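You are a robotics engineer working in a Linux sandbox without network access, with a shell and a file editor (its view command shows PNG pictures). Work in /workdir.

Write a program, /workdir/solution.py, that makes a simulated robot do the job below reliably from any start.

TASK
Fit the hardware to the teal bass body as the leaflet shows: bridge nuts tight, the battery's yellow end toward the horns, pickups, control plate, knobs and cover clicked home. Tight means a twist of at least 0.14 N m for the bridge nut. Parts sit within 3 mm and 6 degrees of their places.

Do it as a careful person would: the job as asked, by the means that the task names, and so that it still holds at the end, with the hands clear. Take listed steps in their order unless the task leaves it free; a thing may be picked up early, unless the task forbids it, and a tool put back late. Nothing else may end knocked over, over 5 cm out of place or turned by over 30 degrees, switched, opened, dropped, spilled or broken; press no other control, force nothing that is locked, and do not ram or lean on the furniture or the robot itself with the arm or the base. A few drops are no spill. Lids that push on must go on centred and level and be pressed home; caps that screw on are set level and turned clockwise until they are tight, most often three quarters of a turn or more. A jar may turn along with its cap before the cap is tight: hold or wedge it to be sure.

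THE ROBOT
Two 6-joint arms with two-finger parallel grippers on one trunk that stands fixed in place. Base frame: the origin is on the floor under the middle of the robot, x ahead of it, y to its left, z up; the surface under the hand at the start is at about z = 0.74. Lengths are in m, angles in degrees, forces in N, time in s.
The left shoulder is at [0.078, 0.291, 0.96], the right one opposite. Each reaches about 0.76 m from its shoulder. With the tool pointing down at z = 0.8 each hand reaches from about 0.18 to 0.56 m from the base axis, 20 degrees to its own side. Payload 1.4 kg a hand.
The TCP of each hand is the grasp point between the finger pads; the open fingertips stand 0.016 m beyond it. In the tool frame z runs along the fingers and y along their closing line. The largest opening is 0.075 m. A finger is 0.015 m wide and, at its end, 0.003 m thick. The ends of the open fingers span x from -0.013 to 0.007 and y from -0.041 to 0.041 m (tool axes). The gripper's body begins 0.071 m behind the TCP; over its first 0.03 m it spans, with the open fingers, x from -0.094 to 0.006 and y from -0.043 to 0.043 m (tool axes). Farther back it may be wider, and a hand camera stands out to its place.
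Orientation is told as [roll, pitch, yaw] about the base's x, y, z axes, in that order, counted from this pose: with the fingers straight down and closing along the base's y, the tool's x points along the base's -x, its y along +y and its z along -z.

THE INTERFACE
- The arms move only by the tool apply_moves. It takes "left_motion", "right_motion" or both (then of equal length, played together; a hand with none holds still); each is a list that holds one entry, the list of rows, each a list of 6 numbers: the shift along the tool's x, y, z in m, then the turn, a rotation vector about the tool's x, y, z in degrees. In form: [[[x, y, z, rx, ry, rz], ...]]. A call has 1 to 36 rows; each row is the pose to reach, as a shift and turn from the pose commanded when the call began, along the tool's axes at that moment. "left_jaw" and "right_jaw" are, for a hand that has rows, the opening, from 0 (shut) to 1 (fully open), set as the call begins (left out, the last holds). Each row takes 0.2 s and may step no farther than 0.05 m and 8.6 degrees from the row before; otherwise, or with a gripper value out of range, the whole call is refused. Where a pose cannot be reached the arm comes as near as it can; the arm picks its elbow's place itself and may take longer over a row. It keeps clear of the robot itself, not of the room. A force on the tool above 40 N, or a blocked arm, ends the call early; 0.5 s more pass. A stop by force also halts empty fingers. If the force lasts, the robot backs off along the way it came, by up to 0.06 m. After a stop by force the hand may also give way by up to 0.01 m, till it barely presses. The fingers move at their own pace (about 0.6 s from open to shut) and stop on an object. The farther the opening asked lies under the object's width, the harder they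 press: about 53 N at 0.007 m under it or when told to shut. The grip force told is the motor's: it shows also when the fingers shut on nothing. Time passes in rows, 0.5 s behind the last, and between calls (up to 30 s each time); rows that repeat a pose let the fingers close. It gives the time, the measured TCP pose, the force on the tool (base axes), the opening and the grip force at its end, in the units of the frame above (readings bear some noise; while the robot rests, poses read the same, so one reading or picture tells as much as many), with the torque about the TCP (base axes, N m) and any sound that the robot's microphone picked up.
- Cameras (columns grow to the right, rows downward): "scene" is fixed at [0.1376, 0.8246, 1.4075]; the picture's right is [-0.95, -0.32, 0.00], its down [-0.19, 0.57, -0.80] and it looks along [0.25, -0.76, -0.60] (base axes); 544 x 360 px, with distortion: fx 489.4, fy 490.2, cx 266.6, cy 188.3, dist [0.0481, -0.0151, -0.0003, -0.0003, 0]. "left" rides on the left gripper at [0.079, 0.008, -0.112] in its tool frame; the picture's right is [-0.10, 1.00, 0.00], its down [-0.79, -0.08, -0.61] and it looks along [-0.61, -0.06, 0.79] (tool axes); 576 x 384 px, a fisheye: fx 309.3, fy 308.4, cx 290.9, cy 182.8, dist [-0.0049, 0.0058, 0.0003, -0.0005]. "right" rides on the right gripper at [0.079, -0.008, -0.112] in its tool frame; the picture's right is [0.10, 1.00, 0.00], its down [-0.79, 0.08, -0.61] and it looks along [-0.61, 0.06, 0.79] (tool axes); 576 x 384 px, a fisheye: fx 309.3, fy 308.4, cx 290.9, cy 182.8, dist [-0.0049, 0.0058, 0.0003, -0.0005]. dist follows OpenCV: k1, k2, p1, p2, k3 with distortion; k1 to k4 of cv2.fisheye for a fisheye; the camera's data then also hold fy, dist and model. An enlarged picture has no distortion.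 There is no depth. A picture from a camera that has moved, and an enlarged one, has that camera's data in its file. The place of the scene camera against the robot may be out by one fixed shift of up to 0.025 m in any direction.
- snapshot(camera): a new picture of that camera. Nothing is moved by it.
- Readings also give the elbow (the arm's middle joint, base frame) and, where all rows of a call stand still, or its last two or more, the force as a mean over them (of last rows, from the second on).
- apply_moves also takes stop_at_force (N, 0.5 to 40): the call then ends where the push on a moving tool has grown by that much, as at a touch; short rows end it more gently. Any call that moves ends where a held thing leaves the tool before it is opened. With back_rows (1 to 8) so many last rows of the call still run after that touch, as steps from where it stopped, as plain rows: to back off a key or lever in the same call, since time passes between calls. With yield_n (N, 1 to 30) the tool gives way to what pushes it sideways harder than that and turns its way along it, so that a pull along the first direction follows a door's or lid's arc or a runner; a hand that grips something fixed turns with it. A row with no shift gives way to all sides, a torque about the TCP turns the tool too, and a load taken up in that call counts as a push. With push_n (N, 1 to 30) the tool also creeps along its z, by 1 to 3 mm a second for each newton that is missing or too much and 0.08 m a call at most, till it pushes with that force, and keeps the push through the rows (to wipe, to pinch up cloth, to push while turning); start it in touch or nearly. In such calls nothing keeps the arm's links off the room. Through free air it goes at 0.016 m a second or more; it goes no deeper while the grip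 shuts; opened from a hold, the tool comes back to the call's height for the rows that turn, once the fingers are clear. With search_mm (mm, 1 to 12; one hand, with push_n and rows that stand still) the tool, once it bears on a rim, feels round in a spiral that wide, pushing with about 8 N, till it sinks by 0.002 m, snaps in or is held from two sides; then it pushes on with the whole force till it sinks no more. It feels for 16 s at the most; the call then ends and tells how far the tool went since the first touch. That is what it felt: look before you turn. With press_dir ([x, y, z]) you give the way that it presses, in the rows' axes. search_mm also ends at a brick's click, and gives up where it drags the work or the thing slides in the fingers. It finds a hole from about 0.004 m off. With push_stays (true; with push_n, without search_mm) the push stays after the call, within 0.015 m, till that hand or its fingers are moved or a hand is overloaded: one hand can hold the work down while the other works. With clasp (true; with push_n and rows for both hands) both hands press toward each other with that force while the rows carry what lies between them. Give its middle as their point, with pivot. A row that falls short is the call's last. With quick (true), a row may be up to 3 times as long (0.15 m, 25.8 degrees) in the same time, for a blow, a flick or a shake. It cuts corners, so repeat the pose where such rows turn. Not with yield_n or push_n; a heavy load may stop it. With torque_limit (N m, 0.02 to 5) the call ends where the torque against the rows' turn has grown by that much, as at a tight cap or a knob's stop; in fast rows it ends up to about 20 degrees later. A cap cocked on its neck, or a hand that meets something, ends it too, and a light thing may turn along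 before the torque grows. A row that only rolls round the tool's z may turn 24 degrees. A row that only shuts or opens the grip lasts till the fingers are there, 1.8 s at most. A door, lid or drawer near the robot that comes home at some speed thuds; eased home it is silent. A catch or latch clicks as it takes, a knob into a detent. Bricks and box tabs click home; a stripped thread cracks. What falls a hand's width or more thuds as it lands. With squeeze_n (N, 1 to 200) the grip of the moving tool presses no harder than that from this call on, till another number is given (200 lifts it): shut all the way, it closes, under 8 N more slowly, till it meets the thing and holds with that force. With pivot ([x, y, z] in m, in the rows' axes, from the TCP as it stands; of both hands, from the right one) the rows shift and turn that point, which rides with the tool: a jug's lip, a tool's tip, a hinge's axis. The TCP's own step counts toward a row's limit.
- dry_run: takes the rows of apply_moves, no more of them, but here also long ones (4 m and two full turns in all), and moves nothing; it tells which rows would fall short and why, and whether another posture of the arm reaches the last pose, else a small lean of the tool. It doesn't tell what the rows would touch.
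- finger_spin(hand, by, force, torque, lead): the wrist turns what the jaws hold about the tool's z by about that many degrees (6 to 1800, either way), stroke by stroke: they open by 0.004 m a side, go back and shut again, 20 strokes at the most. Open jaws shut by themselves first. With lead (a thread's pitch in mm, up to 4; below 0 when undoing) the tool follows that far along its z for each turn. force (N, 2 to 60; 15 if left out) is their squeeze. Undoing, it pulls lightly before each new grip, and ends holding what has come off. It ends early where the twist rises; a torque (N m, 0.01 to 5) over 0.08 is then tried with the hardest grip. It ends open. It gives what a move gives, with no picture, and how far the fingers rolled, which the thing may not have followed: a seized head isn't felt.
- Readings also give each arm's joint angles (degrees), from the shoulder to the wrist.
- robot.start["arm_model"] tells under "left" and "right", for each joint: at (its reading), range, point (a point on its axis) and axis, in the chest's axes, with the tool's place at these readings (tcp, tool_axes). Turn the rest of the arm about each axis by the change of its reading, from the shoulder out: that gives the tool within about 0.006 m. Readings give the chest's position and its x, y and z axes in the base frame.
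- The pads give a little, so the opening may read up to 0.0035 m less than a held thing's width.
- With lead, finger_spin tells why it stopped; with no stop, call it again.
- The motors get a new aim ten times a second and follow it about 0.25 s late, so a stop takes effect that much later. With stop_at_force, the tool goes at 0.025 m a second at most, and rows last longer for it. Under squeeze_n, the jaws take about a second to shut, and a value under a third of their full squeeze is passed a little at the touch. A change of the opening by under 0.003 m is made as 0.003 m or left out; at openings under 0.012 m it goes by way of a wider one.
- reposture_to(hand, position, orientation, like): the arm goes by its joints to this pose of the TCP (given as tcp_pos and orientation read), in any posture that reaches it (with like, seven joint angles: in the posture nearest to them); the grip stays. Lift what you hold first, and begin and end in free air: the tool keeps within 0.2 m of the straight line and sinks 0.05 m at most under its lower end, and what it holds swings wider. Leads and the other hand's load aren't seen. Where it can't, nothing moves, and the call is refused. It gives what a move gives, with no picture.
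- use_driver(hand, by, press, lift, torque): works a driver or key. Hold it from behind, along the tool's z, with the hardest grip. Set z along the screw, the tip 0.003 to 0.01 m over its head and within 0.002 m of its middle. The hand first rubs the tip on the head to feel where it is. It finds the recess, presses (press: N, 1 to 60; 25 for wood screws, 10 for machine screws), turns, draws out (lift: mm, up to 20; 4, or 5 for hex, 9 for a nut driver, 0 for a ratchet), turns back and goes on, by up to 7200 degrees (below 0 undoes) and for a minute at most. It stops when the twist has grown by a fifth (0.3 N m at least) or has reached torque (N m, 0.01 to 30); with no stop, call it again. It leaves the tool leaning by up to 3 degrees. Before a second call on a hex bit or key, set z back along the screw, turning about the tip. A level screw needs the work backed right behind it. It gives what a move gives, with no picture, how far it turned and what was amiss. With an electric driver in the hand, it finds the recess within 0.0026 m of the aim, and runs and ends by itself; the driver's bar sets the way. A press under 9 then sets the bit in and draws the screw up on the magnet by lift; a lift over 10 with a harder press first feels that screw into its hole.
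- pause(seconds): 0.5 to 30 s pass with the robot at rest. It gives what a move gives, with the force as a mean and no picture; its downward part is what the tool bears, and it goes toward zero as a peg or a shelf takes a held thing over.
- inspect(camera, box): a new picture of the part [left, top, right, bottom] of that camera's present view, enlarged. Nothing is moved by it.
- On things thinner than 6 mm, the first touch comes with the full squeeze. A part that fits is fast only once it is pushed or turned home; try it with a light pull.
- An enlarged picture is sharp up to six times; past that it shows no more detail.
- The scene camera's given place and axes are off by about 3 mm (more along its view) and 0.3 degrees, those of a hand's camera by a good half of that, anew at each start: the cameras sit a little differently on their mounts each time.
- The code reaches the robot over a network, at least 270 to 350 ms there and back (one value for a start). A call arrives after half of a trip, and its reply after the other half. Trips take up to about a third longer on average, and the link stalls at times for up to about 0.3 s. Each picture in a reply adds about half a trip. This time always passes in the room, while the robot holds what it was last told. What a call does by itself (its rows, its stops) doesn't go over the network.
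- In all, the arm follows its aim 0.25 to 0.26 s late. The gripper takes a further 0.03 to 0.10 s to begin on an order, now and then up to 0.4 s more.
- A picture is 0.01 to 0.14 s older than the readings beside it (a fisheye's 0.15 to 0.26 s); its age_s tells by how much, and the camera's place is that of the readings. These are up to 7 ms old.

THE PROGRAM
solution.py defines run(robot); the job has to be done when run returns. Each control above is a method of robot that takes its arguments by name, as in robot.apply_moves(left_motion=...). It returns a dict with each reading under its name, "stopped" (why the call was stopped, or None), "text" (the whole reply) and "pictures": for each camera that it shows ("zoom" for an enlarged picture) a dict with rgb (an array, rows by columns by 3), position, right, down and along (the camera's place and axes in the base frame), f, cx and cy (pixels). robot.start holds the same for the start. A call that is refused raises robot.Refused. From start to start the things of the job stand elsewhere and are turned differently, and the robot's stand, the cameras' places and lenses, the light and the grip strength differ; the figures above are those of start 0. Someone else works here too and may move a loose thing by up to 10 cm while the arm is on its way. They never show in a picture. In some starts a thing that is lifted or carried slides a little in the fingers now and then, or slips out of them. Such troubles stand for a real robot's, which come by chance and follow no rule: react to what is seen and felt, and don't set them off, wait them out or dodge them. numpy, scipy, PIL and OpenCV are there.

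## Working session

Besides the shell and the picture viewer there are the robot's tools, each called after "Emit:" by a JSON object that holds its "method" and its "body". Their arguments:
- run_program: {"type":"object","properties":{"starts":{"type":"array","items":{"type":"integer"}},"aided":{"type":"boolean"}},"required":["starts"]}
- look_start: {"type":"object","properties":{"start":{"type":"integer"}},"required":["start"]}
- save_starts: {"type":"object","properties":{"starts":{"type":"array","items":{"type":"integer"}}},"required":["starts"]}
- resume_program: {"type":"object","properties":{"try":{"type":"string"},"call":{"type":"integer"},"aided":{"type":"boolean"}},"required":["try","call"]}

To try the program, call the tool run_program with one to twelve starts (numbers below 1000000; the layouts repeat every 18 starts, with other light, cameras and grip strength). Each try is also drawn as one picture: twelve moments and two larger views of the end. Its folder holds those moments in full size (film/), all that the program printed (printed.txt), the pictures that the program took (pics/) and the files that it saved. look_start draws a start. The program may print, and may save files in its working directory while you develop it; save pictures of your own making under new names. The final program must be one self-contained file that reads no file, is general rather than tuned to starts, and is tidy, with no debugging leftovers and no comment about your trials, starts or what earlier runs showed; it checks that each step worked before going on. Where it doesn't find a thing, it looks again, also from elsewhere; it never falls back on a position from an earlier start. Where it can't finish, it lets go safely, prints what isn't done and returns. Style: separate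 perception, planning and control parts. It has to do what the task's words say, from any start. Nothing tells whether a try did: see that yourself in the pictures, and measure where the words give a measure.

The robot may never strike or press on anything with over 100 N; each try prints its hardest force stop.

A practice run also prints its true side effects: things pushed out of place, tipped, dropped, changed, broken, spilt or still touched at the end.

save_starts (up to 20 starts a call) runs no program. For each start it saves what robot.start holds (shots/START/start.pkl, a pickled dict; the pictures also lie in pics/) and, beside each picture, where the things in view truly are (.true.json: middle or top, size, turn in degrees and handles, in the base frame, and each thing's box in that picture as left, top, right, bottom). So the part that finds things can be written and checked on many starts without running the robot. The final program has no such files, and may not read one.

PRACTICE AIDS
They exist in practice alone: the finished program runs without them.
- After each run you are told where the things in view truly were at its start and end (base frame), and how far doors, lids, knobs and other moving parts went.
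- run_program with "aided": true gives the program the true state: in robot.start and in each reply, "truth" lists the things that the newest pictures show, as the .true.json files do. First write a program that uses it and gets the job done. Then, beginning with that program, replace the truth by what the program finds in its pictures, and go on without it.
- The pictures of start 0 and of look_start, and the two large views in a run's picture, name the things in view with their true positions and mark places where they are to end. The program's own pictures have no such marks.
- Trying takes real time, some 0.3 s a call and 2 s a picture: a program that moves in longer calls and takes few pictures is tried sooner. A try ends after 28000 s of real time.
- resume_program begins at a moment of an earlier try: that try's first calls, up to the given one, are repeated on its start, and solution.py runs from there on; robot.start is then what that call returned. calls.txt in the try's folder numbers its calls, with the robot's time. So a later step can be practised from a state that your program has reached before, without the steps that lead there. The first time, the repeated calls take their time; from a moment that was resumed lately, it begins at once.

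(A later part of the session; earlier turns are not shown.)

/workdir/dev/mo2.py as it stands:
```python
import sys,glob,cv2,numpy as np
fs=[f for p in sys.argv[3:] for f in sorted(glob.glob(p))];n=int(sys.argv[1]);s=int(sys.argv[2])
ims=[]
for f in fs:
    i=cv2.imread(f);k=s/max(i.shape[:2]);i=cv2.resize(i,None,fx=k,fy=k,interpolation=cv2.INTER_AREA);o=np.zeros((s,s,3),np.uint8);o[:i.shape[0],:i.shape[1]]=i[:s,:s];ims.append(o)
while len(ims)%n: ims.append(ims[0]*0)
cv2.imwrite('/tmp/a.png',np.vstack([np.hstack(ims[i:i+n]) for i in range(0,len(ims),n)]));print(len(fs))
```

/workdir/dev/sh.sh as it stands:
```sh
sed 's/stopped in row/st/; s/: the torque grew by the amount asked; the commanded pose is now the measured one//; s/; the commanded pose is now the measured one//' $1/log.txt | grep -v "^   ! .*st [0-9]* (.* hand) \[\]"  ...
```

```bash
cd /workdir; cat src/70_control.py src/90_job.py; ls runs/044_start79/*trouble* runs/044_start68/*trouble*
```

```text
# ======================================================================================
# Control: one arm with its hand and camera
# ======================================================================================

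class Link:
    """The robot, its latest readings and the snaps that it has heard."""

    def __init__(self, robot):
        self.robot, self.readings, self.snaps = robot, robot.start, 0

    def call(self, control, **arguments):
        try:
            reply = getattr(self.robot, control)(**arguments)
        except self.robot.Refused as refusal:
            raise Trouble(f"{control} was refused: {refusal}") from None
        if "left_tcp_pos" in reply:
            self.readings = reply
        self.snaps += any(line.startswith("heard") and ("snap" in line or "click" in line)
                          for line in reply["text"].splitlines())
        return reply


class Arm:
    """Moves are given as true poses or angles. The soft joints trail their command by a lead."""

    PLAY = np.array([0.18, 0.42, 0.12, 0.2, 0.28, 0.18])

    def __init__(self, link, hand):
        self.link, self.hand = link, hand
        self.kinematics = Kinematics(link.robot.start, hand)
        self.mount, self.white = np.eye(4), np.ones(3)
        self.lead = np.zeros(6)
        self.load = self.lens = None
        self.first = link.robot.start["pictures"][hand]
        self.set_mount(np.eye(4))

    def reading(self, name):
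        return np.array(self.link.readings[f"{self.hand}_{name}"], float)

    @property
    def read(self):
        pose = shift(self.reading("tcp_pos"))
        pose[:3, :3] = Rotation.from_euler("xyz", self.reading("orientation"), True).as_matrix()
        return pose @ DOWN

    @property
    def joints(self):
        q, told = self.kinematics.ideal.solve(self.read), np.delete(self.reading("joint angles"), 2)
        return q if np.abs(q - told).max() < 1 else told

    @property
    def angles(self):
        q = self.joints
        return q + self.kinematics.error(q)

    @property
    def tool(self):
        return self.kinematics.forward(self.angles)

    @property
    def opening(self):
        return float(self.reading("width"))

    def set_mount(self, mount):
        """Take over how the camera truly sits, against the place that is told for it."""
        start, self.link.readings = self.link.readings, self.link.robot.start
        self.mount = mount
        self.lens = self.view(self.first)
        self.lens.pose = self.lens.local
        self.link.readings = start

    def view(self, picture):
        view = View(picture)
        view.hand, view.read, view.white = self.hand, self.read, self.white
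        view.local = self.mount @ inverse(view.read) @ view.pose
        view.pose = self.tool @ view.local
        view.blockers = [(shape, inverse(view.local) @ pose)
                         for shape, pose in hand_solids(self.opening)]
        return view

    def snapshot(self):
        return self.view(self.link.call("snapshot", camera=self.hand)["pictures"][self.hand])

    def enlarge(self, points, border=0.0):
        """An enlarged picture of these points and so much around them."""
        tool = self.tool
        local = apply(inverse(tool), points)
        pixels = self.lens.project(local)
        low, high, size = pixels.min(0), pixels.max(0), self.lens.size
        half = 0.55 * (high - low).max() + border * self.lens.scale(local.mean(0))
        half = int(np.clip(half, size[0] / 12, size[1] / 2 - 2))
        x, y = np.clip((low + high) / 2, half, size - half - 1).astype(int).tolist()
        reply = self.link.call("inspect", camera=self.hand,
                               box=[x - half, y - half, x + half, y + half])
        return self.view(reply["pictures"]["zoom"])

    def send(self, rows, rehearse=False, **options):
        motion = {f"{self.hand}_motion": [np.round(rows, 6).tolist()]}
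        if rehearse and "fall short" in self.link.call("dry_run", **motion)["text"]:
            raise Trouble(f"the {self.hand} arm would fall short")
        return self.link.call("apply_moves", **motion, **options)

    def set_jaw(self, opening, rows=2, squeeze=200):
        jaw = {f"{self.hand}_jaw": float(np.clip(opening / OPEN, 0, 1))}
        self.send(np.zeros((rows, 6)), squeeze_n=squeeze, **jaw)

    def commands(self, way):
        """Joint commands for a sequence of true angles, each leading by the joints' friction."""
        reads = np.vstack([self.joints, self.kinematics.reading(np.asarray(way))])
        if not np.isfinite(reads).all():
            raise Trouble("a pose is out of reach")
        leads = [np.clip(self.lead, -self.PLAY, self.PLAY)]
        for step in np.diff(reads, axis=0):
            edge = np.sign(step) * self.PLAY
            leads.append(edge + (leads[-1] - edge) * np.exp(-np.abs(step) / 0.2))
        return np.vstack([reads[0] + self.lead, (reads + leads)[1:]])

    def follow(self, way, stride=0.04, sweep=7.5, settle=2, bearing=False, **options):
        """Pass through a close sequence of true angles, in rows of at most that size.

        Unless the tool is bearing on something, what it falls short is put down to the arm's sag,
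        and a stop is trouble.
        """
        commands, forward = self.commands(way), self.kinematics.ideal.forward
        poses = forward(commands)
        cost = [max(d / stride, a / sweep, 1e-9) for d, a in map(gap, poses, poses[1:])]
        run = np.r_[0, np.cumsum(cost)]
        marks = np.linspace(0, run[-1], 1 + int(np.ceil(run[-1])))[1:]
        origin, poses = poses[0], list(forward(np.stack(
            [np.interp(marks, run, column) for column in commands.T], -1)))
        while True:
            count = next((k for k, pose in enumerate(poses)
                          if k >= 36 - settle or gap(origin, pose)[1] > 150), len(poses))
            rows = [twist(inverse(origin) @ pose) for pose in poses[:count]]
            origin, poses = poses[count - 1], poses[count:]
            reply = self.send(rows + rows[-1:] * (0 if poses else settle), **options)
            if reply["stopped"] or not poses:
                break
        self.lead = (commands[-1] - self.joints) * (not reply["stopped"])
        if not bearing or "out of reach" in reply["text"]:
            self.lead = np.clip(self.lead, -self.PLAY, self.PLAY)
        if reply["stopped"] and not bearing:
            raise Trouble(f"the {self.hand} arm was stopped: {reply['stopped']}")
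        return reply

    def glide(self, *targets, stride=0.015, **options):
        """Move the tool straight from one of these poses to the next."""
        poses = []
        for start, target in zip((self.tool,) + targets, targets):
            move = twist(inverse(start) @ target)
            count = 2 + int(max(np.linalg.norm(move[:3]) / 0.01, np.linalg.norm(move[3:]) / 3))
            poses += [start @ untwist(share * move) for share in np.linspace(0, 1, count)[1:]]
        return self.follow(self.kinematics.solve(np.array(poses)), stride, **options)

    def settle_at(self, target, within=0.0007, tries=5):
        """Correct the pose until the readings tell that the tool is there."""
        for count in range(tries):
            tool = self.tool
            miss = (target - tool)[:3, 3] * [1, 1, 0.5]
            if np.linalg.norm(miss) < within and gap(tool, target)[1] < 0.8:
                break
            share = 1.0 if count == 0 else 0.8
            self.glide(tool @ untwist(share * twist(inverse(tool) @ target)))

    def bear_down(self, tool, point, force):
        """Keep this pose and press straight down at a point, by leading each soft joint."""
        return self.follow(self.kinematics.pressing(tool[None], point[None], force), 0.008, 2.5, 3,
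                           bearing=True, rehearse=force > 5)

    def relax(self):
        """Stop pressing, and stay where the tool is."""
        self.glide(self.tool, stride=0.012, bearing=True)

    def rise(self, height):
        self.glide(hovering(self.tool, height))

    def is_clear(self, terrain, margin):
        return arm_fits(terrain, self.kinematics, self.angles[None], self.opening, margin,
                        self.load)[0]

    def descend(self, tool):
        """Come straight down to a pose, step by step, as long as nothing holds the hand up."""
        height = max((self.tool - tool)[2, 3], MM)
        for left in np.linspace(height, 0, 2 + int(height / 0.028))[1:]:
            self.glide(hovering(tool, left), stride=0.006, bearing=True)
            if gap(self.tool, hovering(tool, left))[0] > 0.007:
                raise Trouble(f"the {self.hand} hand is held up on its way down")
        if gap(self.tool, tool)[0] > 0.0015:
            self.glide(tool, stride=0.006, bearing=True)

    def back_off(self, terrain, margin=0.015):
        """Draw the hand up until it is so far from the terrain."""
        for _ in range(4):
            if self.is_clear(terrain, margin):
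                break
            tools = np.array([hovering(self.tool, 0.025), self.tool @ shift(0, 0, -0.025),
                              shift(0.018, 0, 0.018) @ self.tool])
            q = self.kinematics.solve(tools)
            worth = (np.minimum(self.kinematics.slack(q), 2.5)
                     + allowed(self.kinematics, np.nan_to_num(q), self.opening))
            with suppress(Trouble):
                self.glide(tools[worth.argmax()])

    def go(self, terrain, goal, opening=None, margin=0.012):
        """Travel to these true angles, clear of the terrain."""
        if not np.isfinite(goal).all():
            raise Trouble("a pose is out of reach")
        self.back_off(terrain, 0.006)
        if opening is not None and abs(opening - self.opening) > 0.003:
            self.set_jaw(opening)
        for room in (margin, margin / 3):
            way = plan_route(terrain, self.kinematics, self.angles, goal, self.opening, self.load,
                             room)
            if way:
                self.follow(np.vstack([between(a, b) for a, b in zip(way, way[1:])]))
                return
        raise Trouble(f"no clear way for the {self.hand} arm")




# ======================================================================================
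# The job
# ======================================================================================

class Job:
    """The steps of the leaflet, each tried again after a mishap."""

    ATTEMPTS = 15

    def __init__(self, robot):
        self.bench = Bench(robot)
        self.fitter = Fitter(self.bench)
        self.todo = [kind for kind in LEAFLET_ORDER for _ in kind.seats]

    def persist(self, step, *arguments):
        """Do a step; after a mishap clear the hands, look at the body and try again."""
        for attempt in range(1, self.ATTEMPTS + 1):
            try:
                return step(*arguments)
            except Trouble as trouble:
                if self.bench.body is not None:
                    self.fitter.recover()
                if attempt == self.ATTEMPTS:
                    raise
                print(f"Trying again: {trouble}.")
                if self.bench.body is not None:
                    with suppress(Trouble):
                        self.bench.find_body_again()

    def next_seat(self, kind):
        """The free seat nearest to the robot, as the fingers slant away from it."""
        free = [number for number in range(len(kind.seats)) if not self.bench.seated(kind, number)]
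        return min(free, key=lambda number: (self.bench.body @ kind.seat(number))[0, 3])

    def prepare(self):
        self.persist(self.bench.set_up)
        self.persist(self.bench.find_parts, self.bench.floor())

    def assemble(self):
        while self.todo:
            self.persist(self.fitter.fit, self.todo[0], self.next_seat(self.todo[0]))
            self.todo.pop(0)
            self.bench.shunned.clear()

    def withdraw(self):
        """Take both hands away from the work."""
        if self.bench.body is not None:
            for arm in self.bench.arms.values():
                with suppress(Trouble):
                    arm.go(self.bench.terrain(), PARKED)


def run(robot):
    job = Job(robot)
    try:
        job.prepare()
        job.assemble()
    except Trouble as trouble:
        print(f"Stopped: {trouble}.")
    job.withdraw()
    print("Not done: " + ", ".join(kind.name for kind in job.todo) + "." if job.todo
          else "All hardware is fitted.")
runs/044_start68/o_090_trouble.png
runs/044_start68/o_092_trouble.png
runs/044_start68/o_095_trouble.png
runs/044_start68/o_099_trouble.png
runs/044_start68/o_103_trouble.png
runs/044_start68/o_105_trouble.png
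runs/044_start68/v_090_trouble.pkl
runs/044_start68/v_092_trouble.pkl
runs/044_start68/v_095_trouble.pkl
runs/044_start68/v_099_trouble.pkl
runs/044_start68/v_103_trouble.pkl
runs/044_start68/v_105_trouble.pkl
runs/044_start79/o_079_trouble.png
runs/044_start79/o_092_trouble.png
runs/044_start79/o_094_trouble.png
runs/044_start79/o_096_trouble.png
runs/044_start79/o_099_trouble.png
runs/044_start79/o_100_trouble.png
runs/044_start79/o_102_trouble.png
runs/044_start79/o_104_trouble.png
runs/044_start79/o_105_trouble.png
runs/044_start79/o_106_trouble.png
runs/044_start79/o_107_trouble.png
runs/044_start79/o_108_trouble.png
runs/044_start79/o_109_trouble.png
runs/044_start79/o_110_trouble.png
runs/044_start79/o_111_trouble.png
runs/044_start79/o_112_trouble.png
runs/044_start79/v_079_trouble.pkl
runs/044_start79/v_092_trouble.pkl
runs/044_start79/v_094_trouble.pkl
runs/044_start79/v_096_trouble.pkl
runs/044_start79/v_099_trouble.pkl
runs/044_start79/v_100_trouble.pkl
runs/044_start79/v_102_trouble.pkl
runs/044_start79/v_104_trouble.pkl
runs/044_start79/v_105_trouble.pkl
runs/044_start79/v_106_trouble.pkl
runs/044_start79/v_107_trouble.pkl
runs/044_start79/v_108_trouble.pkl
runs/044_start79/v_109_trouble.pkl
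runs/044_start79/v_110_trouble.pkl
runs/044_start79/v_111_trouble.pkl
runs/044_start79/v_112_trouble.pkl
```

```bash
cd /workdir; cat src/76_bench.py
```

```text
# ======================================================================================
# Control: looking over the workplace
# ======================================================================================

PARKED = np.array([-50.0, -10, 115, 75, 90, 0])


class Bench:
    """What is known of the workplace, and the moves that find it out."""

    def __init__(self, robot):
        self.link = Link(robot)
        self.arms = {hand: Arm(self.link, hand) for hand in HANDS}
        self.rng = np.random.default_rng(0)
        self.body = self.mat = self.bare = None
        self.brink = 0.0
        self.loose, self.fitted, self.last_seen, self.shunned = [], [], {}, []
        self.clutter = Terrain.flat(0).heights

    def settle(self, body, mat):
        """Take over the places of the body and the mat; the fitted parts ride with the body."""
        body = level(body, BODY_TOP)
        for part in self.fitted:
            part.pose = body @ inverse(self.body) @ part.pose
        self.body, self.mat = body, level(mat, MAT_TOP)
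        self.bare = Terrain.around(self.mat, self.body, self.brink)

    def terrain(self, without=(), doubted=0.0):
        """All that is known but these parts, the clutter taken as lower by so much."""
        ground = Terrain(np.maximum(self.bare.heights, self.clutter - doubted), self.shunned)
        return ground.plus([(part.kind.shape, part.pose) for part in self.loose + self.fitted
                            if part not in without])

    def room_for(self, part, doubted):
        """The terrain in which a part is handled; fingers on a saddle pass close by the next."""
        alike = [other for other in self.fitted if other.kind is part.kind is SADDLE]
        return self.terrain([part] + alike, doubted).plus(
            [(SADDLE_CORE, other.pose) for other in alike if other is not part])

    def missing(self, kind, support=0.0):
        return len(kind.seats) - sum(part.kind is kind and part.support > support
                                     for part in self.loose + self.fitted)

    def seated(self, kind, number):
        return next((part for part in self.fitted if part.kind is kind and part.number == number),
                    None)

    def lose(self, part):
        """Note that a part is no longer where it was thought to be."""
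        for parts in (self.loose, self.fitted):
            if part in parts:
                parts.remove(part)
        self.last_seen[part.kind] = part.centre

    def loosen(self, part):
        """Note that a part lies loose about where it was thought to be."""
        self.lose(part)
        self.loose.append(Part(part.kind, part.pose, part.support))

    def use(self, hand, margin=0.012):
        """That arm, with the other one out of its way."""
        for other in self.arms.values():
            if other.hand != hand and np.abs(other.angles - PARKED).max() > 12:
                other.go(self.terrain(), PARKED, margin=margin)
        return self.arms[hand]

    def set_up(self):
        body = level(self.find_body(), BODY_TOP)
        self.settle(body, guess_mat(body))
        self.calibrate()

    def find_body(self):
        """A first place for the body: from where the hands are, or else by looking around."""
        for arm in self.arms.values():
            fit = sight_body([arm.snapshot()], None, 0, 0)
            if fit:
                return fit.pose
        self.bare = Terrain.flat(TABLE_TOP + 0.12).plus([(PLATFORM, np.eye(4))])
        for hand, reach, inward in product(HANDS, (0.25, 0.33), (45, 10)):
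            arm = self.use(hand)
            out = turn(Z, -arm.kinematics.side * inward)
            tool = shift(arm.kinematics.base + 0.03 * Z) @ out @ shift(reach, 0, 0) @ DOWN
            arm.go(self.bare, arm.kinematics.solve(tool), OPEN)
            fit = sight_body([arm.snapshot()], None, 0, 0)
            if fit:
                return fit.pose
        raise Trouble("the bass body is not to be seen")

    def find_body_again(self):
        """Look whether the body still lies where it did."""
        view = self.look_at(self.body[:3, 3], 0.3, distances=(0.27, 0.34)).snapshot()
        fit = sight_body([view], self.body, 6, 2)
        if fit and gap(fit.pose, self.body)[0] > 0.004:
            self.settle(fit.pose, self.mat)

    def measure_mount(self, arm):
        views = []
        for opening in (0.025, OPEN):
            arm.set_jaw(opening, 4)
            view = arm.enlarge(apply(arm.tool, [(0, y, 0) for y in (-0.04, 0.04)]))
            view.pose, view.blockers = view.local, []
            views.append((view, arm.opening))
        arm.set_mount(fit_mount(views) @ arm.mount)

    def sight_from_afar(self, arm, postures):
        """Look at the body from a posture that is unlike the earlier ones."""
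        margin = 0.03 if len(postures) > 1 else 0.05
        targets = apply(self.body, BODY.point[::20])
        q, shown, _ = sight_options(self.bare, arm.kinematics, arm.lens, targets, (0.2, 0.34),
                                    margin, self.rng)
        if not len(q):
            raise Trouble("the body is out of the arm's sight")
        unlike = np.min([np.linalg.norm((q - p) * [0.3, 1, 1, 1, 1, 0.5], axis=1)
                         for p in postures], 0) if postures else 100 - 30 * travel(arm.angles, q)
        arm.go(self.bare, q[np.argmax(unlike * np.minimum(shown.mean(1), 0.75) ** 3)], OPEN, margin)
        if not postures:
            self.measure_mount(arm)
        postures.append(arm.angles)
        view = arm.snapshot()
        return view, sight_body([view], self.body, *((15, 4) if len(postures) < 3 else (4, 1)))

    def calibrate(self, looks=7):
        """Measure both arms' errors against the body, and find the mat."""
        kinematics = {hand: arm.kinematics for hand, arm in self.arms.items()}
        sightings, views = [], []
        for hand in HANDS:
            arm, postures = self.use(hand, 0.04), []
            for _ in range(looks):
                view, fit = self.sight_from_afar(arm, postures)
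                if fit:
                    tool = arm.tool
                    sightings.append(Sighting(hand, arm.joints,
                                              inverse(tool) @ fit.pose, fit.information))
                    views.append((view, inverse(fit.pose) @ view.pose))
                    body, misses = calibrate(kinematics, sightings, self.body)
                    self.settle(body, guess_mat(body))
        for view, against_body in views:
            view.pose = self.body @ against_body
        views = [view for view, _ in views]
        for hand, arm in self.arms.items():
            own = [view for view in views if view.hand == hand]
            arm.white = mat_colour(own, self.body)
            for view in own:
                view.balance(arm.white)
        mat = fit_mat(views, self.body).pose
        self.brink = find_brink(views, mat, self.body)
        self.settle(self.body, mat)

    def floor(self, top=MAT_TOP):
        """Points up to that level where a part can lie within an arm's reach."""
        places = np.stack(np.mgrid[-0.23:0.36:0.02, -0.52:0.521:0.02, 0:1], -1).reshape(-1, 3)
        points = apply(self.mat, places)
        points[:, 2] = self.bare.height(points) + 0.008
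        reach = [np.linalg.norm((points - arm.kinematics.base)[:, :2], axis=1)
                 for arm in self.arms.values()]
        return points[(self.bare.height(points, 0.006) < top + 0.003) & (np.min(reach, 0) < 0.68)
                      & (points[:, 0] > self.brink)]

    def survey(self, points):
        """Views that show these points from near and from above, as far as that can be."""
        terrain, unseen = self.terrain(doubted=1), np.ones(len(points), bool)
        high = Terrain(np.maximum(terrain.heights, BODY_TOP))
        for hand in sorted(HANDS, key=lambda hand: -travel(self.arms[hand].angles, PARKED)):
            side = self.arms[hand].kinematics.side
            for _ in range(8):
                todo = np.flatnonzero(unseen & (side * points[:, 1] > -0.03))
                if len(todo) < 3:
                    break
                arm = self.arms[hand]
                q, shown, ray = sight_options(terrain, arm.kinematics, arm.lens, points[todo],
                                              (0.22, 0.32), 0.05, self.rng)
                shown &= (np.linalg.norm(ray, axis=2) < 0.4) & (angle(ray, Z) < 50)
                if not len(q) or shown.sum(1).max() < 3:
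                    break
                best = np.argmax(shown.sum(1) * (1 - 0.1 * travel(arm.angles, q)))
                self.use(hand).go(high, q[best], OPEN, 0.004)
                unseen[todo[shown[best]]] = False
                yield arm.snapshot()

    def look_at(self, point, size, earlier=(), axis=Z, distances=(0.19, 0.25)):
        """Bring a camera near a point: away from the earlier views, and facing along the axis."""
        terrain = self.terrain(doubted=0.015)
        high = Terrain(np.maximum(terrain.heights, BODY_TOP))
        targets = point + np.array(list(product((0, -1, 1), (0, -1, 1), [0]))) * size / 3
        targets[:, 2] = np.clip(terrain.height(targets), point[2] + 0.004, point[2] + 0.05)

        def remoteness(arm):
            parked = np.abs(arm.angles - PARKED).max() < 12
            return np.linalg.norm((point - arm.kinematics.base)[:2]) + 0.08 * parked

        for (margin, count, least), arm in product(((0.035, 2500, 6), (0.02, 25000, 1)),
                                                   sorted(self.arms.values(), key=remoteness)):
            q, shown, ray = sight_options(terrain, arm.kinematics, arm.lens, targets, distances,
                                          margin, self.rng, count)
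            if (shown[:, 0] & (shown.mean(1) > 0.3 + least / 15)).sum() >= least:
                ray = unit(ray[:, 0])
                unlike = np.min([angle(ray, view.eye - point) for view in earlier]
                                + [np.full(len(q), 50)], 0)
                worth = (8 * shown.mean(1) + 2 * shown[:, 0] - 0.3 * travel(arm.angles, q)
                         - np.abs(angle(ray, Z) - 28) / 30 + unlike / 25
                         + 2 * np.minimum(np.abs(ray @ axis), 0.5))
                self.use(arm.hand).go(high, q[worth.argmax()], OPEN, 0.004)
                return arm
        raise Trouble("no camera can look there")

    def grounds(self, view, points):
        """The view spread over the levels on which these points lie."""
        high = points[:, 2] > BODY_TOP
        return ([Ground(view, self.mat, self.body, self.brink)] if not high.all() else []) + (
            [BodyTop(view, self.body)] if high.any() else [])

    def find_parts(self, points, kinds=LEAFLET_ORDER, support=0.5):
        """Look over these points, and then closely at each patch that may be a missing part."""
        blobs = [blob for view in self.survey(points) for ground in self.grounds(view, points)
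                 for blob in ground.blobs(self.loose + self.fitted)]

        def order(blob):
            outside = -within_mat(apply(inverse(self.mat), blob.point)) - blob.length / 2
            return np.ceil(max(outside, 0) / 0.02), blob.point[1] > 0, blob.cut, -blob.length

        seen = []
        for blob in sorted(blobs, key=order):
            known = any(part.covers(blob.point[None], 0.011) for part in self.loose)
            again = any(np.linalg.norm(blob.point - other.point) < 0.012
                        and blob.length < 1.5 * other.length for other in seen)
            wanted = any(kind in kinds and self.missing(kind, support) > 0 for kind in blob.kinds())
            near = np.linalg.norm(points - blob.point, axis=1).min() < 0.05 + blob.length / 2
            if wanted and near and not (known and blob.length < 0.14 or again):
                seen.append(blob)
                with suppress(Trouble):
                    self.examine(blob)

    def seek(self, kind):
        """A loose part of this kind; a missing one is sought near its last place, then all over."""
        floor = self.floor(BODY_TOP)
        away = np.linalg.norm((floor - self.last_seen.get(kind, np.inf))[:, :2], axis=1)
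        for points in (floor[away < 0.13], floor, None):
            parts = [part for part in self.loose if part.kind is kind]
            if parts:
                return min(parts, key=lambda part: (not part.studied, angle(part.pose[:3, 2], Z)))
            if points is not None and len(points):
                self.find_parts(points, [kind], 0.0)
        raise Trouble(f"a {kind.name} is not to be found")

    def examine(self, blob):
        """Note the parts that an enlarged picture shows where this patch was."""
        half = max(blob.length / 2, 0.025) + 0.03
        view = self.look_at(blob.point, blob.length).enlarge(blob.point[None], half)
        (ground,), tried, found = self.grounds(view, blob.point[None]), [], []
        while True:
            terrain = self.terrain(doubted=1)
            patches = [patch for patch in ground.blobs(self.loose + self.fitted)
                       if np.linalg.norm(patch.point - blob.point) < half - 0.015]
            for patch in patches:
                for kind in patch.kinds():
                    if not any(kind is other and np.linalg.norm(patch.point - point) < 0.006
                               for other, point in tried):
                        tried.append((kind, patch.point))
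                        found.append(recognise(kind, [view], patch.point, patch.span(kind), terrain))
            found = [finding for finding in found if finding.credible and not any(
                part.covers(finding.core, 0.0) for part in self.loose + self.fitted)]
            if not found:
                return
            best = max(found, key=lambda finding: finding.evidence)
            found.remove(best)
            astray = max(-within_mat(apply(inverse(self.mat), best.pose[:3, 3])) - 0.03, 0)
            self.loose.append(Part(best.kind, grounded(best.kind, best.pose),
                                   max(best.support - 2 * astray, 0.1)))
            if self.missing(best.kind) < 0:
                self.loose.remove(min((part for part in self.loose if part.kind is best.kind),
                                      key=lambda part: part.support))

    def study(self, part):
        """Look at a part from several sides; note how it lies and what stands around it."""
        kind, zooms, wides, terrain = part.kind, [], [], self.terrain([part], 1)
        while len(zooms) < 4:
            arm = self.look_at(part.centre, kind.size, zooms, part.pose[:3, 2])
            zooms.append(arm.enlarge(part.centre[None], 0.6 * kind.size + 0.019))
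            wides.append(arm.snapshot())
            if len(zooms) > 1:
                found = recognise(kind, zooms[-3:], part.centre, max(0.01, kind.size / 4), terrain)
                plain = (gap(flattened(kind, found.pose), np.eye(4))[1] < 4
                         and within_mat(apply(inverse(self.mat), part.hull)).min() > 0.02)
                if found.sureness > 0.5 and (len(zooms) > 2 or found.credible and plain):
                    break
        if not found.credible:
            self.lose(part)
            raise Trouble(f"the {kind.name} is not where it was")
        part.pose, part.studied = grounded(kind, found.pose), True
        for view, pose in zip(wides[-3:], found.poses):
            view.pose = shift(part.centre - apply(pose, kind.middle)) @ view.pose
        self.map_clutter(part.centre, wides[-3:])

    def map_clutter(self, centre, views, half=0.11):
        grid = Terrain.GRID
        window = tuple(slice(*ends) for ends in zip(grid.index(centre - half),
                                                    grid.index(centre + half)))
        places = grid.points(0)[window]
        heights = carve([Ground(view, self.mat, self.body, self.brink) for view in views], self.loose, places)
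        shaded = self.bare.height(places, 0.03) > MAT_TOP + 0.02
        self.clutter[window] = np.where(shaded, 0, heights)
```

```bash
cd /workdir; cat dev/d_log.py | head -120; sh dev/sh.sh runs/044_start79 | sed -n '/saddle/,$p' | tail -90 | cut -c1-220
```

```text
T0=time.time();ME={}
def tt(): return '[%d|%d]'%(ME['b'].link.robot.n,time.time()-T0)
def wrap(cls,name,after=None,before=None):
    f=getattr(cls,name) if not isinstance(cls,dict) else cls[name]
    def g(*a,**k):
        x=before(*a,**k) if before else None
        r=f(*a,**k)
        if after: after(r,x,*a,**k)
        return r
    cls.__setitem__(name,g) if isinstance(cls,dict) else setattr(cls,name,g)
LAST={}
wrap(Arm,'enlarge',lambda r,x,*a,**k:LAST.update(view=r))
wrap(globals(),'fit_shape',lambda r,x,shape,*a,**k:LAST.update({shape:r}))
def p3(v,n=1): return '('+' '.join('%.*f'%(n,x) for x in v)+')'
def desc(p): return '%s %s T%d s%.2f'%(p.kind.name,p3(p.centre*1e3,0),angle(p.pose[:3,2],Z),p.support)
def pit(t): return int(round(np.degrees(np.arcsin(t[2,0]))))
wrap(Link,'call',lambda r,x,s,c,**k:(r.get('stopped') or 'heard' in r['text'] or 'short' in r['text']) and print('   !',tt(),(r.get('stopped') or '')[:70],[l[:170] for l in r['text'].split('\n') if l.startswith('heard') or 'short' in l]))
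def a_exam(r,x,b,blob,*a):
    new=[p for p in b.loose if p not in x];pic('ex',LAST['view'],[(p.kind.shape,p.pose) for p in new])
    print('  exam',blob.sort,p3(blob.point*1e3,0),int(blob.length*1e3),[desc(p) for p in new])
    ME['exams']=ME.get('exams',0)+1
wrap(Bench,'examine',a_exam,lambda b,*a:list(b.loose))
def a_rec(r,x,*a): LAST['found']=r
wrap(globals(),'recognise',a_rec)
def a_study(r,x,b,part):
    f=LAST['found'];print('  study',tt(),desc(part),'n',len(f.views),'sup %.2f col %.2f sure %.1f'%(f.support,f.colour,min(f.sureness,9)))
    pic('study',f.views[-1],[(part.kind.shape,f.poses[-1])])
wrap(Bench,'study',a_study)
wrap(Fitter,'plan',lambda c,x,*a:c and print('  plan DRAG',tt(),c.hand,'r%.1f'%c.risk,p3(c.move*1e3),pit(c.pick),int(heading(c.pick[:3,0]))) if isinstance(c,Drag) else c and print('  plan',tt(),c.hand,'ROUGH'*c.rough,'c%.1f r%.1f w%.0f o%.0f %d>%d'%(c.cost,c.risk,c.width*1e3,c.opening*1e3,pit(c.pick),pit(c.place)),'' if c.rest is None else 'rest '+p3(c.rest[:3,3]*1e3,0)))
def a_sight(r,x,f,arm,part):
    print('  sight',p3((apply(r,part.kind.middle)-part.centre)*1e3),'%.1f deg'%part.kind.turn_between(r,part.pose),'sup %.2f'%LAST[part.kind.shape].support);pic('sight',LAST['view'],[(part.kind.shape,r)])
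wrap(Fitter,'sight',a_sight)
def a_refit(r,x,h,view,play,*a):
    LAST['refit']='held %s %.2f'%(p3(mm6(h.grip@inverse(x))),r.support)
    if play>.35: print('  '+LAST['refit'],'w%.1f'%(h.arm.opening*1e3));pic('held',view,[(h.kind.shape,r.pose)])
wrap(Hold,'refit',a_refit,lambda h,*a:h.grip)
def a_aim(r,x,f,n):
    seat,v=r;h=f.hold;k=h.kind;d=mm6(h.pose@inverse(seat));d[:3]=(h.pose-seat)[:3,3]*1e3-[0,0,k.entry]
    print('   aim off',p3(d),LAST['refit'],'seat',p3((seat-f.bench.body@k.seat(n))[:3,3]*1e3),'%.2f'%LAST[BODY].support,'%.2f'%LAST[k.host.shape].support if k.host else '')
    pic('aim',v,[(BODY,LAST[BODY].pose),(k.shape,h.pose)]+([(k.host.shape,LAST[k.host.shape].pose)] if k.host else []))
wrap(Fitter,'aim',a_aim)
wrap(Arm,'bear_down',lambda r,x,arm,tool,point,force:force!=4.5 and print('   bear',force,p3((arm.tool-tool)[:3,3]*1e3),'%.1f deg'%gap(arm.tool,tool)[1],'F',p3(arm.reading('force'),0)))
def a_meas(r,x,f,arm,part,n):
    tr=[t for t in f.bench.link.robot.truth or [] if TRUE_NAMES.get(t['name']) is part.kind and np.linalg.norm(np.array(t['centre'])-part.centre)<.015]
    print('  measure',tt(),'%.1f'%(r*1e3),[(t['centre'],t['tilt']) for t in tr]);pic('meas',LAST['view'],[(part.kind.shape,shift(0,0,r)@LAST['seat'])],[(BODY_BLOCK,f.bench.body,0)])
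wrap(Fitter,'measure',a_meas);wrap(Fitter,'see_seat',lambda r,*a:LAST.update(seat=r))
wrap(Fitter,'wring',lambda r,x,f,arm,part,before,t:print('   wring',tt(),'%.2f before %.2f turned %.0f'%(r,before,gap(x,arm.tool)[1])),lambda f,arm,*a:arm.tool)
== saddle 2
  study [612|1054] saddle (163 157 747) T90 s0.73 n 3 sup 0.59 col 0.96 sure 2.2
  plan [612|1069] left ROUGH c4.2 r4.2 w16 o33 3>3 rest (334 246 759)
  sight (-1.8 1.6 0.1) 0.5 deg sup 0.66
   ! [617|1077]  ["left hand out of reach, approached as far as the arm can: row 2 (row 2: the arm would meet the robot's body; short by 0.008 m and 0.0 degrees)"]
   ! [618|1078]  ["left hand out of reach, approached as far as the arm can: row 1 (row 1: the arm would meet the robot's body; short by 0.004 m and 0.0 degrees)"]
   ! [620|1079]  ["left hand out of reach, approached as far as the arm can: row 5 (row 5: the arm would meet the robot's body; short by 0.004 m and 0.0 degrees)"]
   ! [621|1079]  ["left hand out of reach, approached as far as the arm can: row 1 (row 1: the arm would meet the robot's body; short by 0.005 m and 0.0 degrees)"]
  TROUBLE [622|1081] the saddle is not in the fingers as it should be
Trying again: the saddle is not in the fingers as it should be.
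== saddle 2
  study [643|1101] saddle (221 385 748) T90 s0.68 n 3 sup 0.70 col 1.00 sure 3.2
  plan [643|1104] left  c9.1 r2.0 w14 o25 23>-53 rest (385 289 752)
  sight (0.2 0.6 1.6) 0.2 deg sup 0.71
  held (0.4 -0.2 1.1 -0.0 -5.1 0.1) 0.65 w13.5
  held (0.6 -0.1 0.6 0.1 0.5 0.1) 0.77 w13.5
  plan [660|1120] left  c1.2 r1.1 w16 o27 -8>-8 
  sight (-3.8 5.8 0.2) 0.5 deg sup 0.70
  held (-0.6 -0.3 0.9 0.1 -0.2 0.0) 0.72 w15.0
   aim off (1.3 -1.3 14.6 0.0 0.2 -0.3) held (0.1 0.3 -0.7 -0.2 0.1 0.2) 0.71 seat (-0.1 0.8 -0.2) 0.82 0.91
   aim off (-0.8 -0.1 5.5 0.2 2.2 0.1) held (-0.4 0.2 -0.1 -0.0 2.0 0.0) 0.69 seat (-0.2 1.1 -0.1) 0.77 0.90
   aim off (1.8 -0.5 -1.3 -0.1 0.1 0.2) held (0.1 0.0 0.7 0.0 0.5 -0.1) 0.71 seat (-0.6 0.4 -0.7) 0.78 0.91
   aim off (-1.3 0.8 -6.8 0.1 0.3 0.2) held (0.1 0.0 0.3 0.1 0.0 -0.1) 0.71 seat (-0.3 1.2 -0.5) 0.80 0.90
  measure [691|1148] 0.5 [([0.356, 0.111, 0.806], 0)]
CHECKPOINT saddle call 692 t 1563.0
== saddle 3
  study [704|1168] saddle (162 150 747) T89 s0.73 n 3 sup 0.64 col 0.84 sure 1.2
  plan [704|1186] left ROUGH c5.0 r5.0 w17 o30 3>3 rest (334 245 759)
  TROUBLE [706|1192] the saddle does not lie as it did
Trying again: the saddle does not lie as it did.
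== saddle 3
  study [720|1211] saddle (161 151 747) T89 s0.73 n 3 sup 0.64 col 1.00 sure 0.7
  plan [720|1233] left ROUGH c8.0 r8.0 w17 o29 4>4 rest (388 298 759)
  TROUBLE [722|1242] the saddle does not lie as it did
Trying again: the saddle does not lie as it did.
== saddle 3
  study [738|1261] saddle (161 150 747) T89 s0.73 n 3 sup 0.63 col 0.90 sure 1.7
  plan [738|1290] left ROUGH c10.9 r10.9 w17 o32 4>4 rest (334 245 759)
  TROUBLE [741|1302] the saddle does not lie as it did
Trying again: the saddle does not lie as it did.
== saddle 3
   ! [749|1311]  ["left hand out of reach, approached as far as the arm can: row 6 (row 6: the arm would meet the robot's body; short by 0.003 m and 4.0 degrees)"]
   ! [755|1318]  ['left hand out of reach, approached as far as the arm can: row 1 (row 1: joint 4 at its end (1 is at the shoulder); short by 0.008 m and 0.0 degrees)']
   ! [756|1319]  ['left hand out of reach, approached as far as the arm can: row 1 (row 1: joint 4 at its end (1 is at the shoulder); short by 0.01 m and 0.0 degrees)']
  study [760|1326] saddle (162 150 747) T89 s0.73 n 3 sup 0.68 col 0.89 sure 1.7
  plan [760|1362] left ROUGH c13.6 r13.6 w17 o29 3>3 rest (334 245 759)
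   ! [761|1370]  ["left hand out of reach, approached as far as the arm can: row 4 (row 4: the arm would meet the robot's body; short by 0.003 m and 5.0 degrees)"]
   ! [762|1371]  ["left hand out of reach, approached as far as the arm can: row 1 (row 1: the arm would meet the robot's body; short by 0.005 m and 7.0 degrees)"]
  sight (-0.1 -0.4 -1.6) 0.3 deg sup 0.65
   ! [767|1375]  ["left hand out of reach, approached as far as the arm can: row 2 (row 2: the arm would meet the robot's body; short by 0.005 m and 0.0 degrees)"]
  TROUBLE [767|1375] the left hand is held up on its way down
Trying again: the left hand is held up on its way down.
== saddle 3
  plan [776|1418] left ROUGH c17.2 r17.2 w16 o25 2>2 rest (388 298 759)
  TROUBLE [778|1429] the saddle does not lie as it did
Trying again: the saddle does not lie as it did.
== saddle 3
  study [792|1447] saddle (162 150 747) T89 s0.73 n 3 sup 0.64 col 0.90 sure 1.7
  plan [792|1481] left ROUGH c19.9 r19.9 w17 o29 3>3 rest (388 298 759)
  TROUBLE [794|1492] the saddle does not lie as it did
Trying again: the saddle does not lie as it did.
== saddle 3
  study [807|1510] saddle (162 150 747) T89 s0.73 n 3 sup 0.59 col 0.81 sure 1.4
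  TROUBLE [807|1545] no way to take the saddle to its seat
Trying again: no way to take the saddle to its seat.
== saddle 3
  TROUBLE [811|1594] no way to take the saddle to its seat
Trying again: no way to take the saddle to its seat.
== saddle 3
  TROUBLE [815|1643] no way to take the saddle to its seat
Trying again: no way to take the saddle to its seat.
== saddle 3
  TROUBLE [820|1691] no way to take the saddle to its seat
Trying again: no way to take the saddle to its seat.
== saddle 3
  TROUBLE [825|1733] no way to take the saddle to its seat
Trying again: no way to take the saddle to its seat.
== saddle 3
  TROUBLE [830|1775] no way to take the saddle to its seat
Trying again: no way to take the saddle to its seat.
== saddle 3
  TROUBLE [834|1813] no way to take the saddle to its seat
Trying again: no way to take the saddle to its seat.
== saddle 3
  TROUBLE [839|1855] no way to take the saddle to its seat
Trying again: no way to take the saddle to its seat.
== saddle 3
  TROUBLE [843|1896] no way to take the saddle to its seat
Stopped: no way to take the saddle to its seat.
Not done: saddle, control plate, knob, knob, knob, battery, battery cover.
```

```bash
cd /workdir; python3 dev/mo2.py 4 380 runs/044_start79/o_09[2469]_trouble.png runs/044_start79/o_10[02]_trouble.png runs/044_start68/o_09[025]_trouble.png runs/044_start68/o_099_trouble.png runs/044_start68/o_10[35]_trouble.png
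```

```text
12
```

View /tmp/a.png

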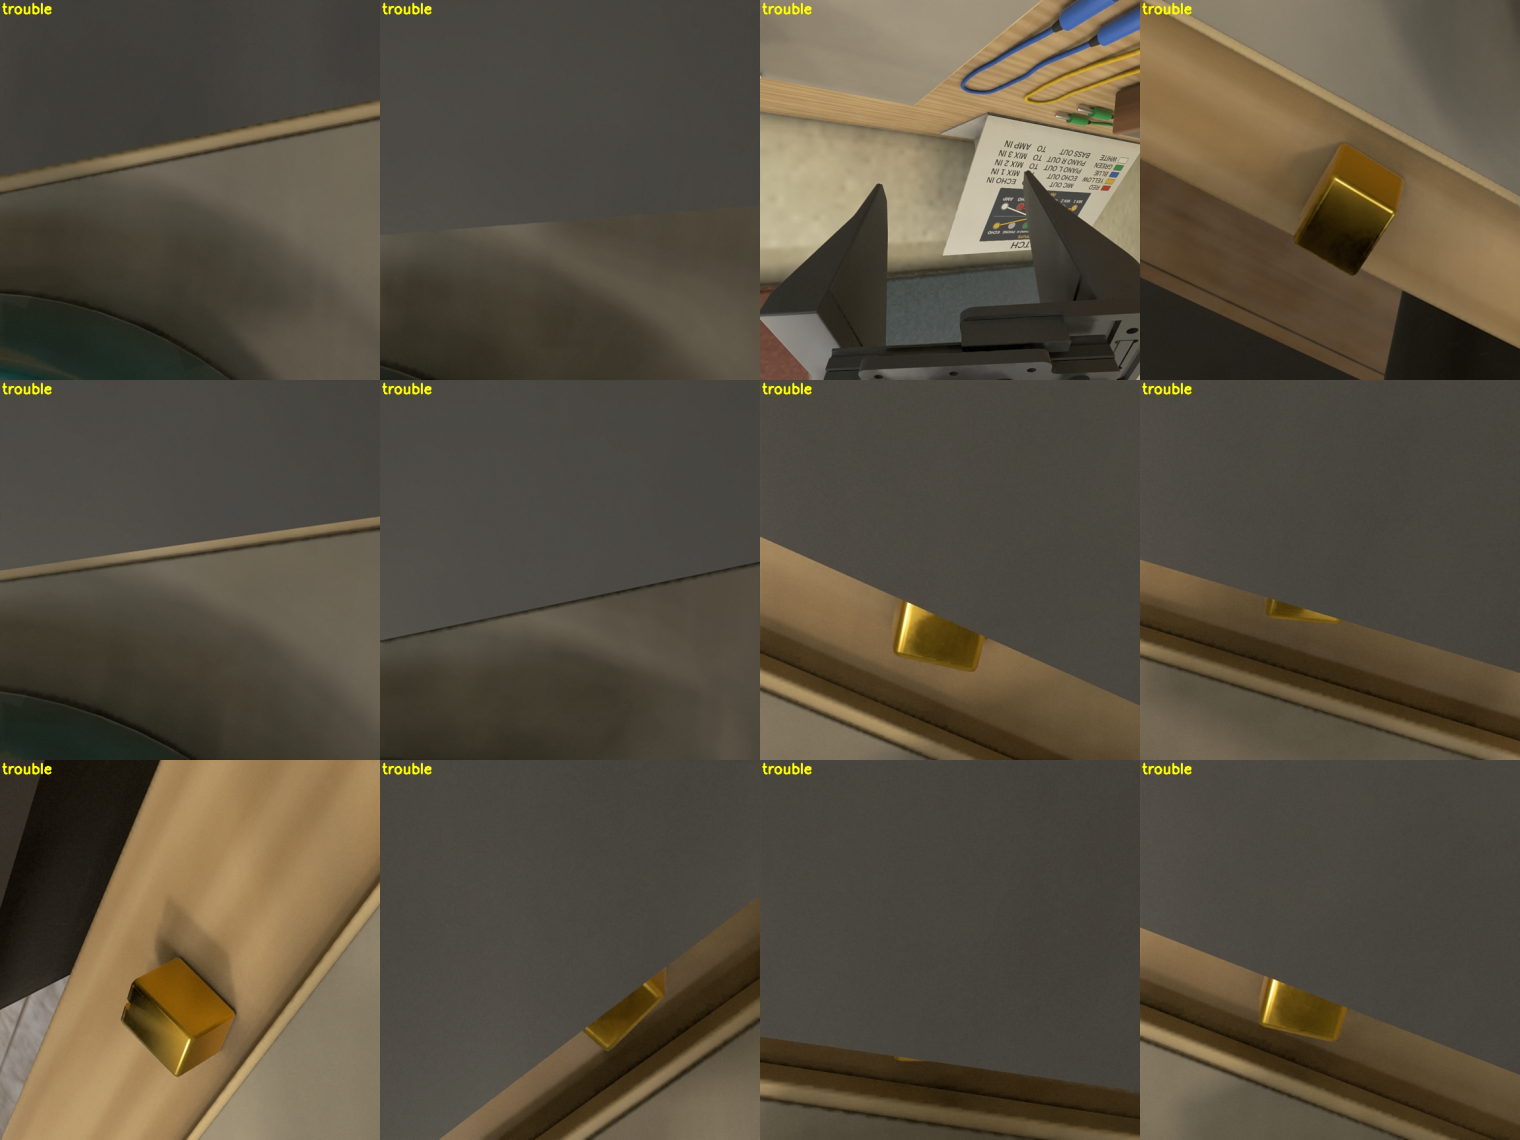

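```bash
cd /workdir; cat dev/st.py; sed -n 1,200p src/50_views.py | grep -n "def \|class " ; grep -n "PLATFORM" src/*.py
```

```text
import sys;sys.path.insert(0,'/workdir/dev')
from util import *
import __main__,lib;__main__.__dict__.update(vars(lib))
exec(open('/workdir/dev/d_base.py').read())
def state(t):
    f=sorted(glob.glob('/workdir/dev/states/%s_*'%t),key=os.path.getmtime)[-1]
    with open(f,'rb') as fh:
        start,n=pickle.load(fh);u=U(fh);u.robot=None;b,_=u.load()
    vars(b).setdefault("brink",b.mat[0,3]-.198);b.settle(b.body,b.mat);return b
def pit(t): return int(round(np.degrees(np.arcsin(t[2,0]))))
def hmap(T,centre=None,half=.12,scale=4,pts=None,top=.81):
    h=T.heights;im=cv2.applyColorMap((np.clip((h-.735)/(top-.735),0,1)*255).astype(np.uint8),cv2.COLORMAP_TURBO)[...,::-1]
    if centre is None: centre,half,scale=np.array([.45,0,0]),np.array([.35,.62,0]),2
    (x0,y0),(x1,y1)=(T.GRID.index(centre+s*np.array(half)) for s in(-1,1))
    im=cv2.resize(np.ascontiguousarray(im[x0:x1,y0:y1]),None,fx=scale,fy=scale,interpolation=cv2.INTER_NEAREST)
    for p in ([] if pts is None else pts):
        c=((p[:2]-T.GRID.LOW)/T.GRID.cell-[x0,y0])*scale;cv2.circle(im,(int(c[1]),int(c[0])),1,(255,255,255),-1)
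    return im[::-1,::-1]
def show(c): return '%s c%.1f w%.0f o%.0f %d>%d %s'%(c.hand,c.cost,c.width*1e3,c.opening*1e3,pit(c.pick),pit(c.place),'' if c.rest is None else (c.rest[:3,3]*1e3).round())
def load_view(b,run,name):
    d=json.load(open(f'/workdir/runs/{run}/pics/{name}.json'));d['rgb']=cv2.imread(f'/workdir/runs/{run}/pics/{name}.png')[...,::-1].copy()
    hand=name.split('_')[1];arm=b.arms[hand];v=View(d)
    told=inverse(arm.mount)@arm.lens.pose
    v.hand,v.read,v.white=hand,v.pose@inverse(told),arm.white;v.local=arm.lens.pose
    q=arm.kinematics.ideal.solve(v.read);v.pose=arm.kinematics.forward(q+arm.kinematics.error(q))@v.local
    v.blockers=[(shape,inverse(v.local)@pose) for shape,pose in hand_solids(OPEN)]
    return v
def snaps(run,lo=0,hi=1e9):
    n=[os.path.basename(f)[:-4] for f in glob.glob(f'/workdir/runs/{run}/pics/*.png') if 'zoom' not in f and 'scene' not in f]
    return sorted([x for x in n if lo<=int(x.split('_')[0])<=hi],key=lambda x:int(x.split('_')[0]))
5:class View:
8:    def __init__(self, picture):
22:    def eye(self):
25:    def _pixels(self, local):
40:    def project(self, points):
43:    def rays(self, pixels):
54:    def ground(self, pixels, height):
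59:    def scale(self, point):
65:    def shows(self, points, border=3, blockers=()):
75:    def clear(self):
85:    def balance(self, white):
88:    def smooth(self, octave):
96:def sample(image, pixels):
106:class Match:
117:def match_edges(view, shape, pose, span, pivot, blockers=()):
162:class Fit:
170:def doubt(position, rotation, axes=np.eye(4)):
177:def fit_shape(shape, guess, views, prior, spans, pivot=None, blockers=(), start=None):
181:    def placed(move):
src/40_models.py:75:PLATFORM = Shape([Solid(brick(300, 900, 790, 850))]
src/54_body.py:130:    blockers = [(PLATFORM, np.eye(4), 0.012), (BODY_BLOCK, body, 0.005)]
src/57_spot.py:67:        hidden = LEAFLET.hides(eye, coarse, 0.008) | PLATFORM.hides(view.eye, apply(mat, coarse), 0.006)
src/60_terrain.py:21:                                           (PLATFORM, np.eye(4))])
src/60_terrain.py:122:        box = PLATFORM.solids[0].corners
src/76_bench.py:78:        self.bare = Terrain.flat(TABLE_TOP + 0.12).plus([(PLATFORM, np.eye(4))])
```

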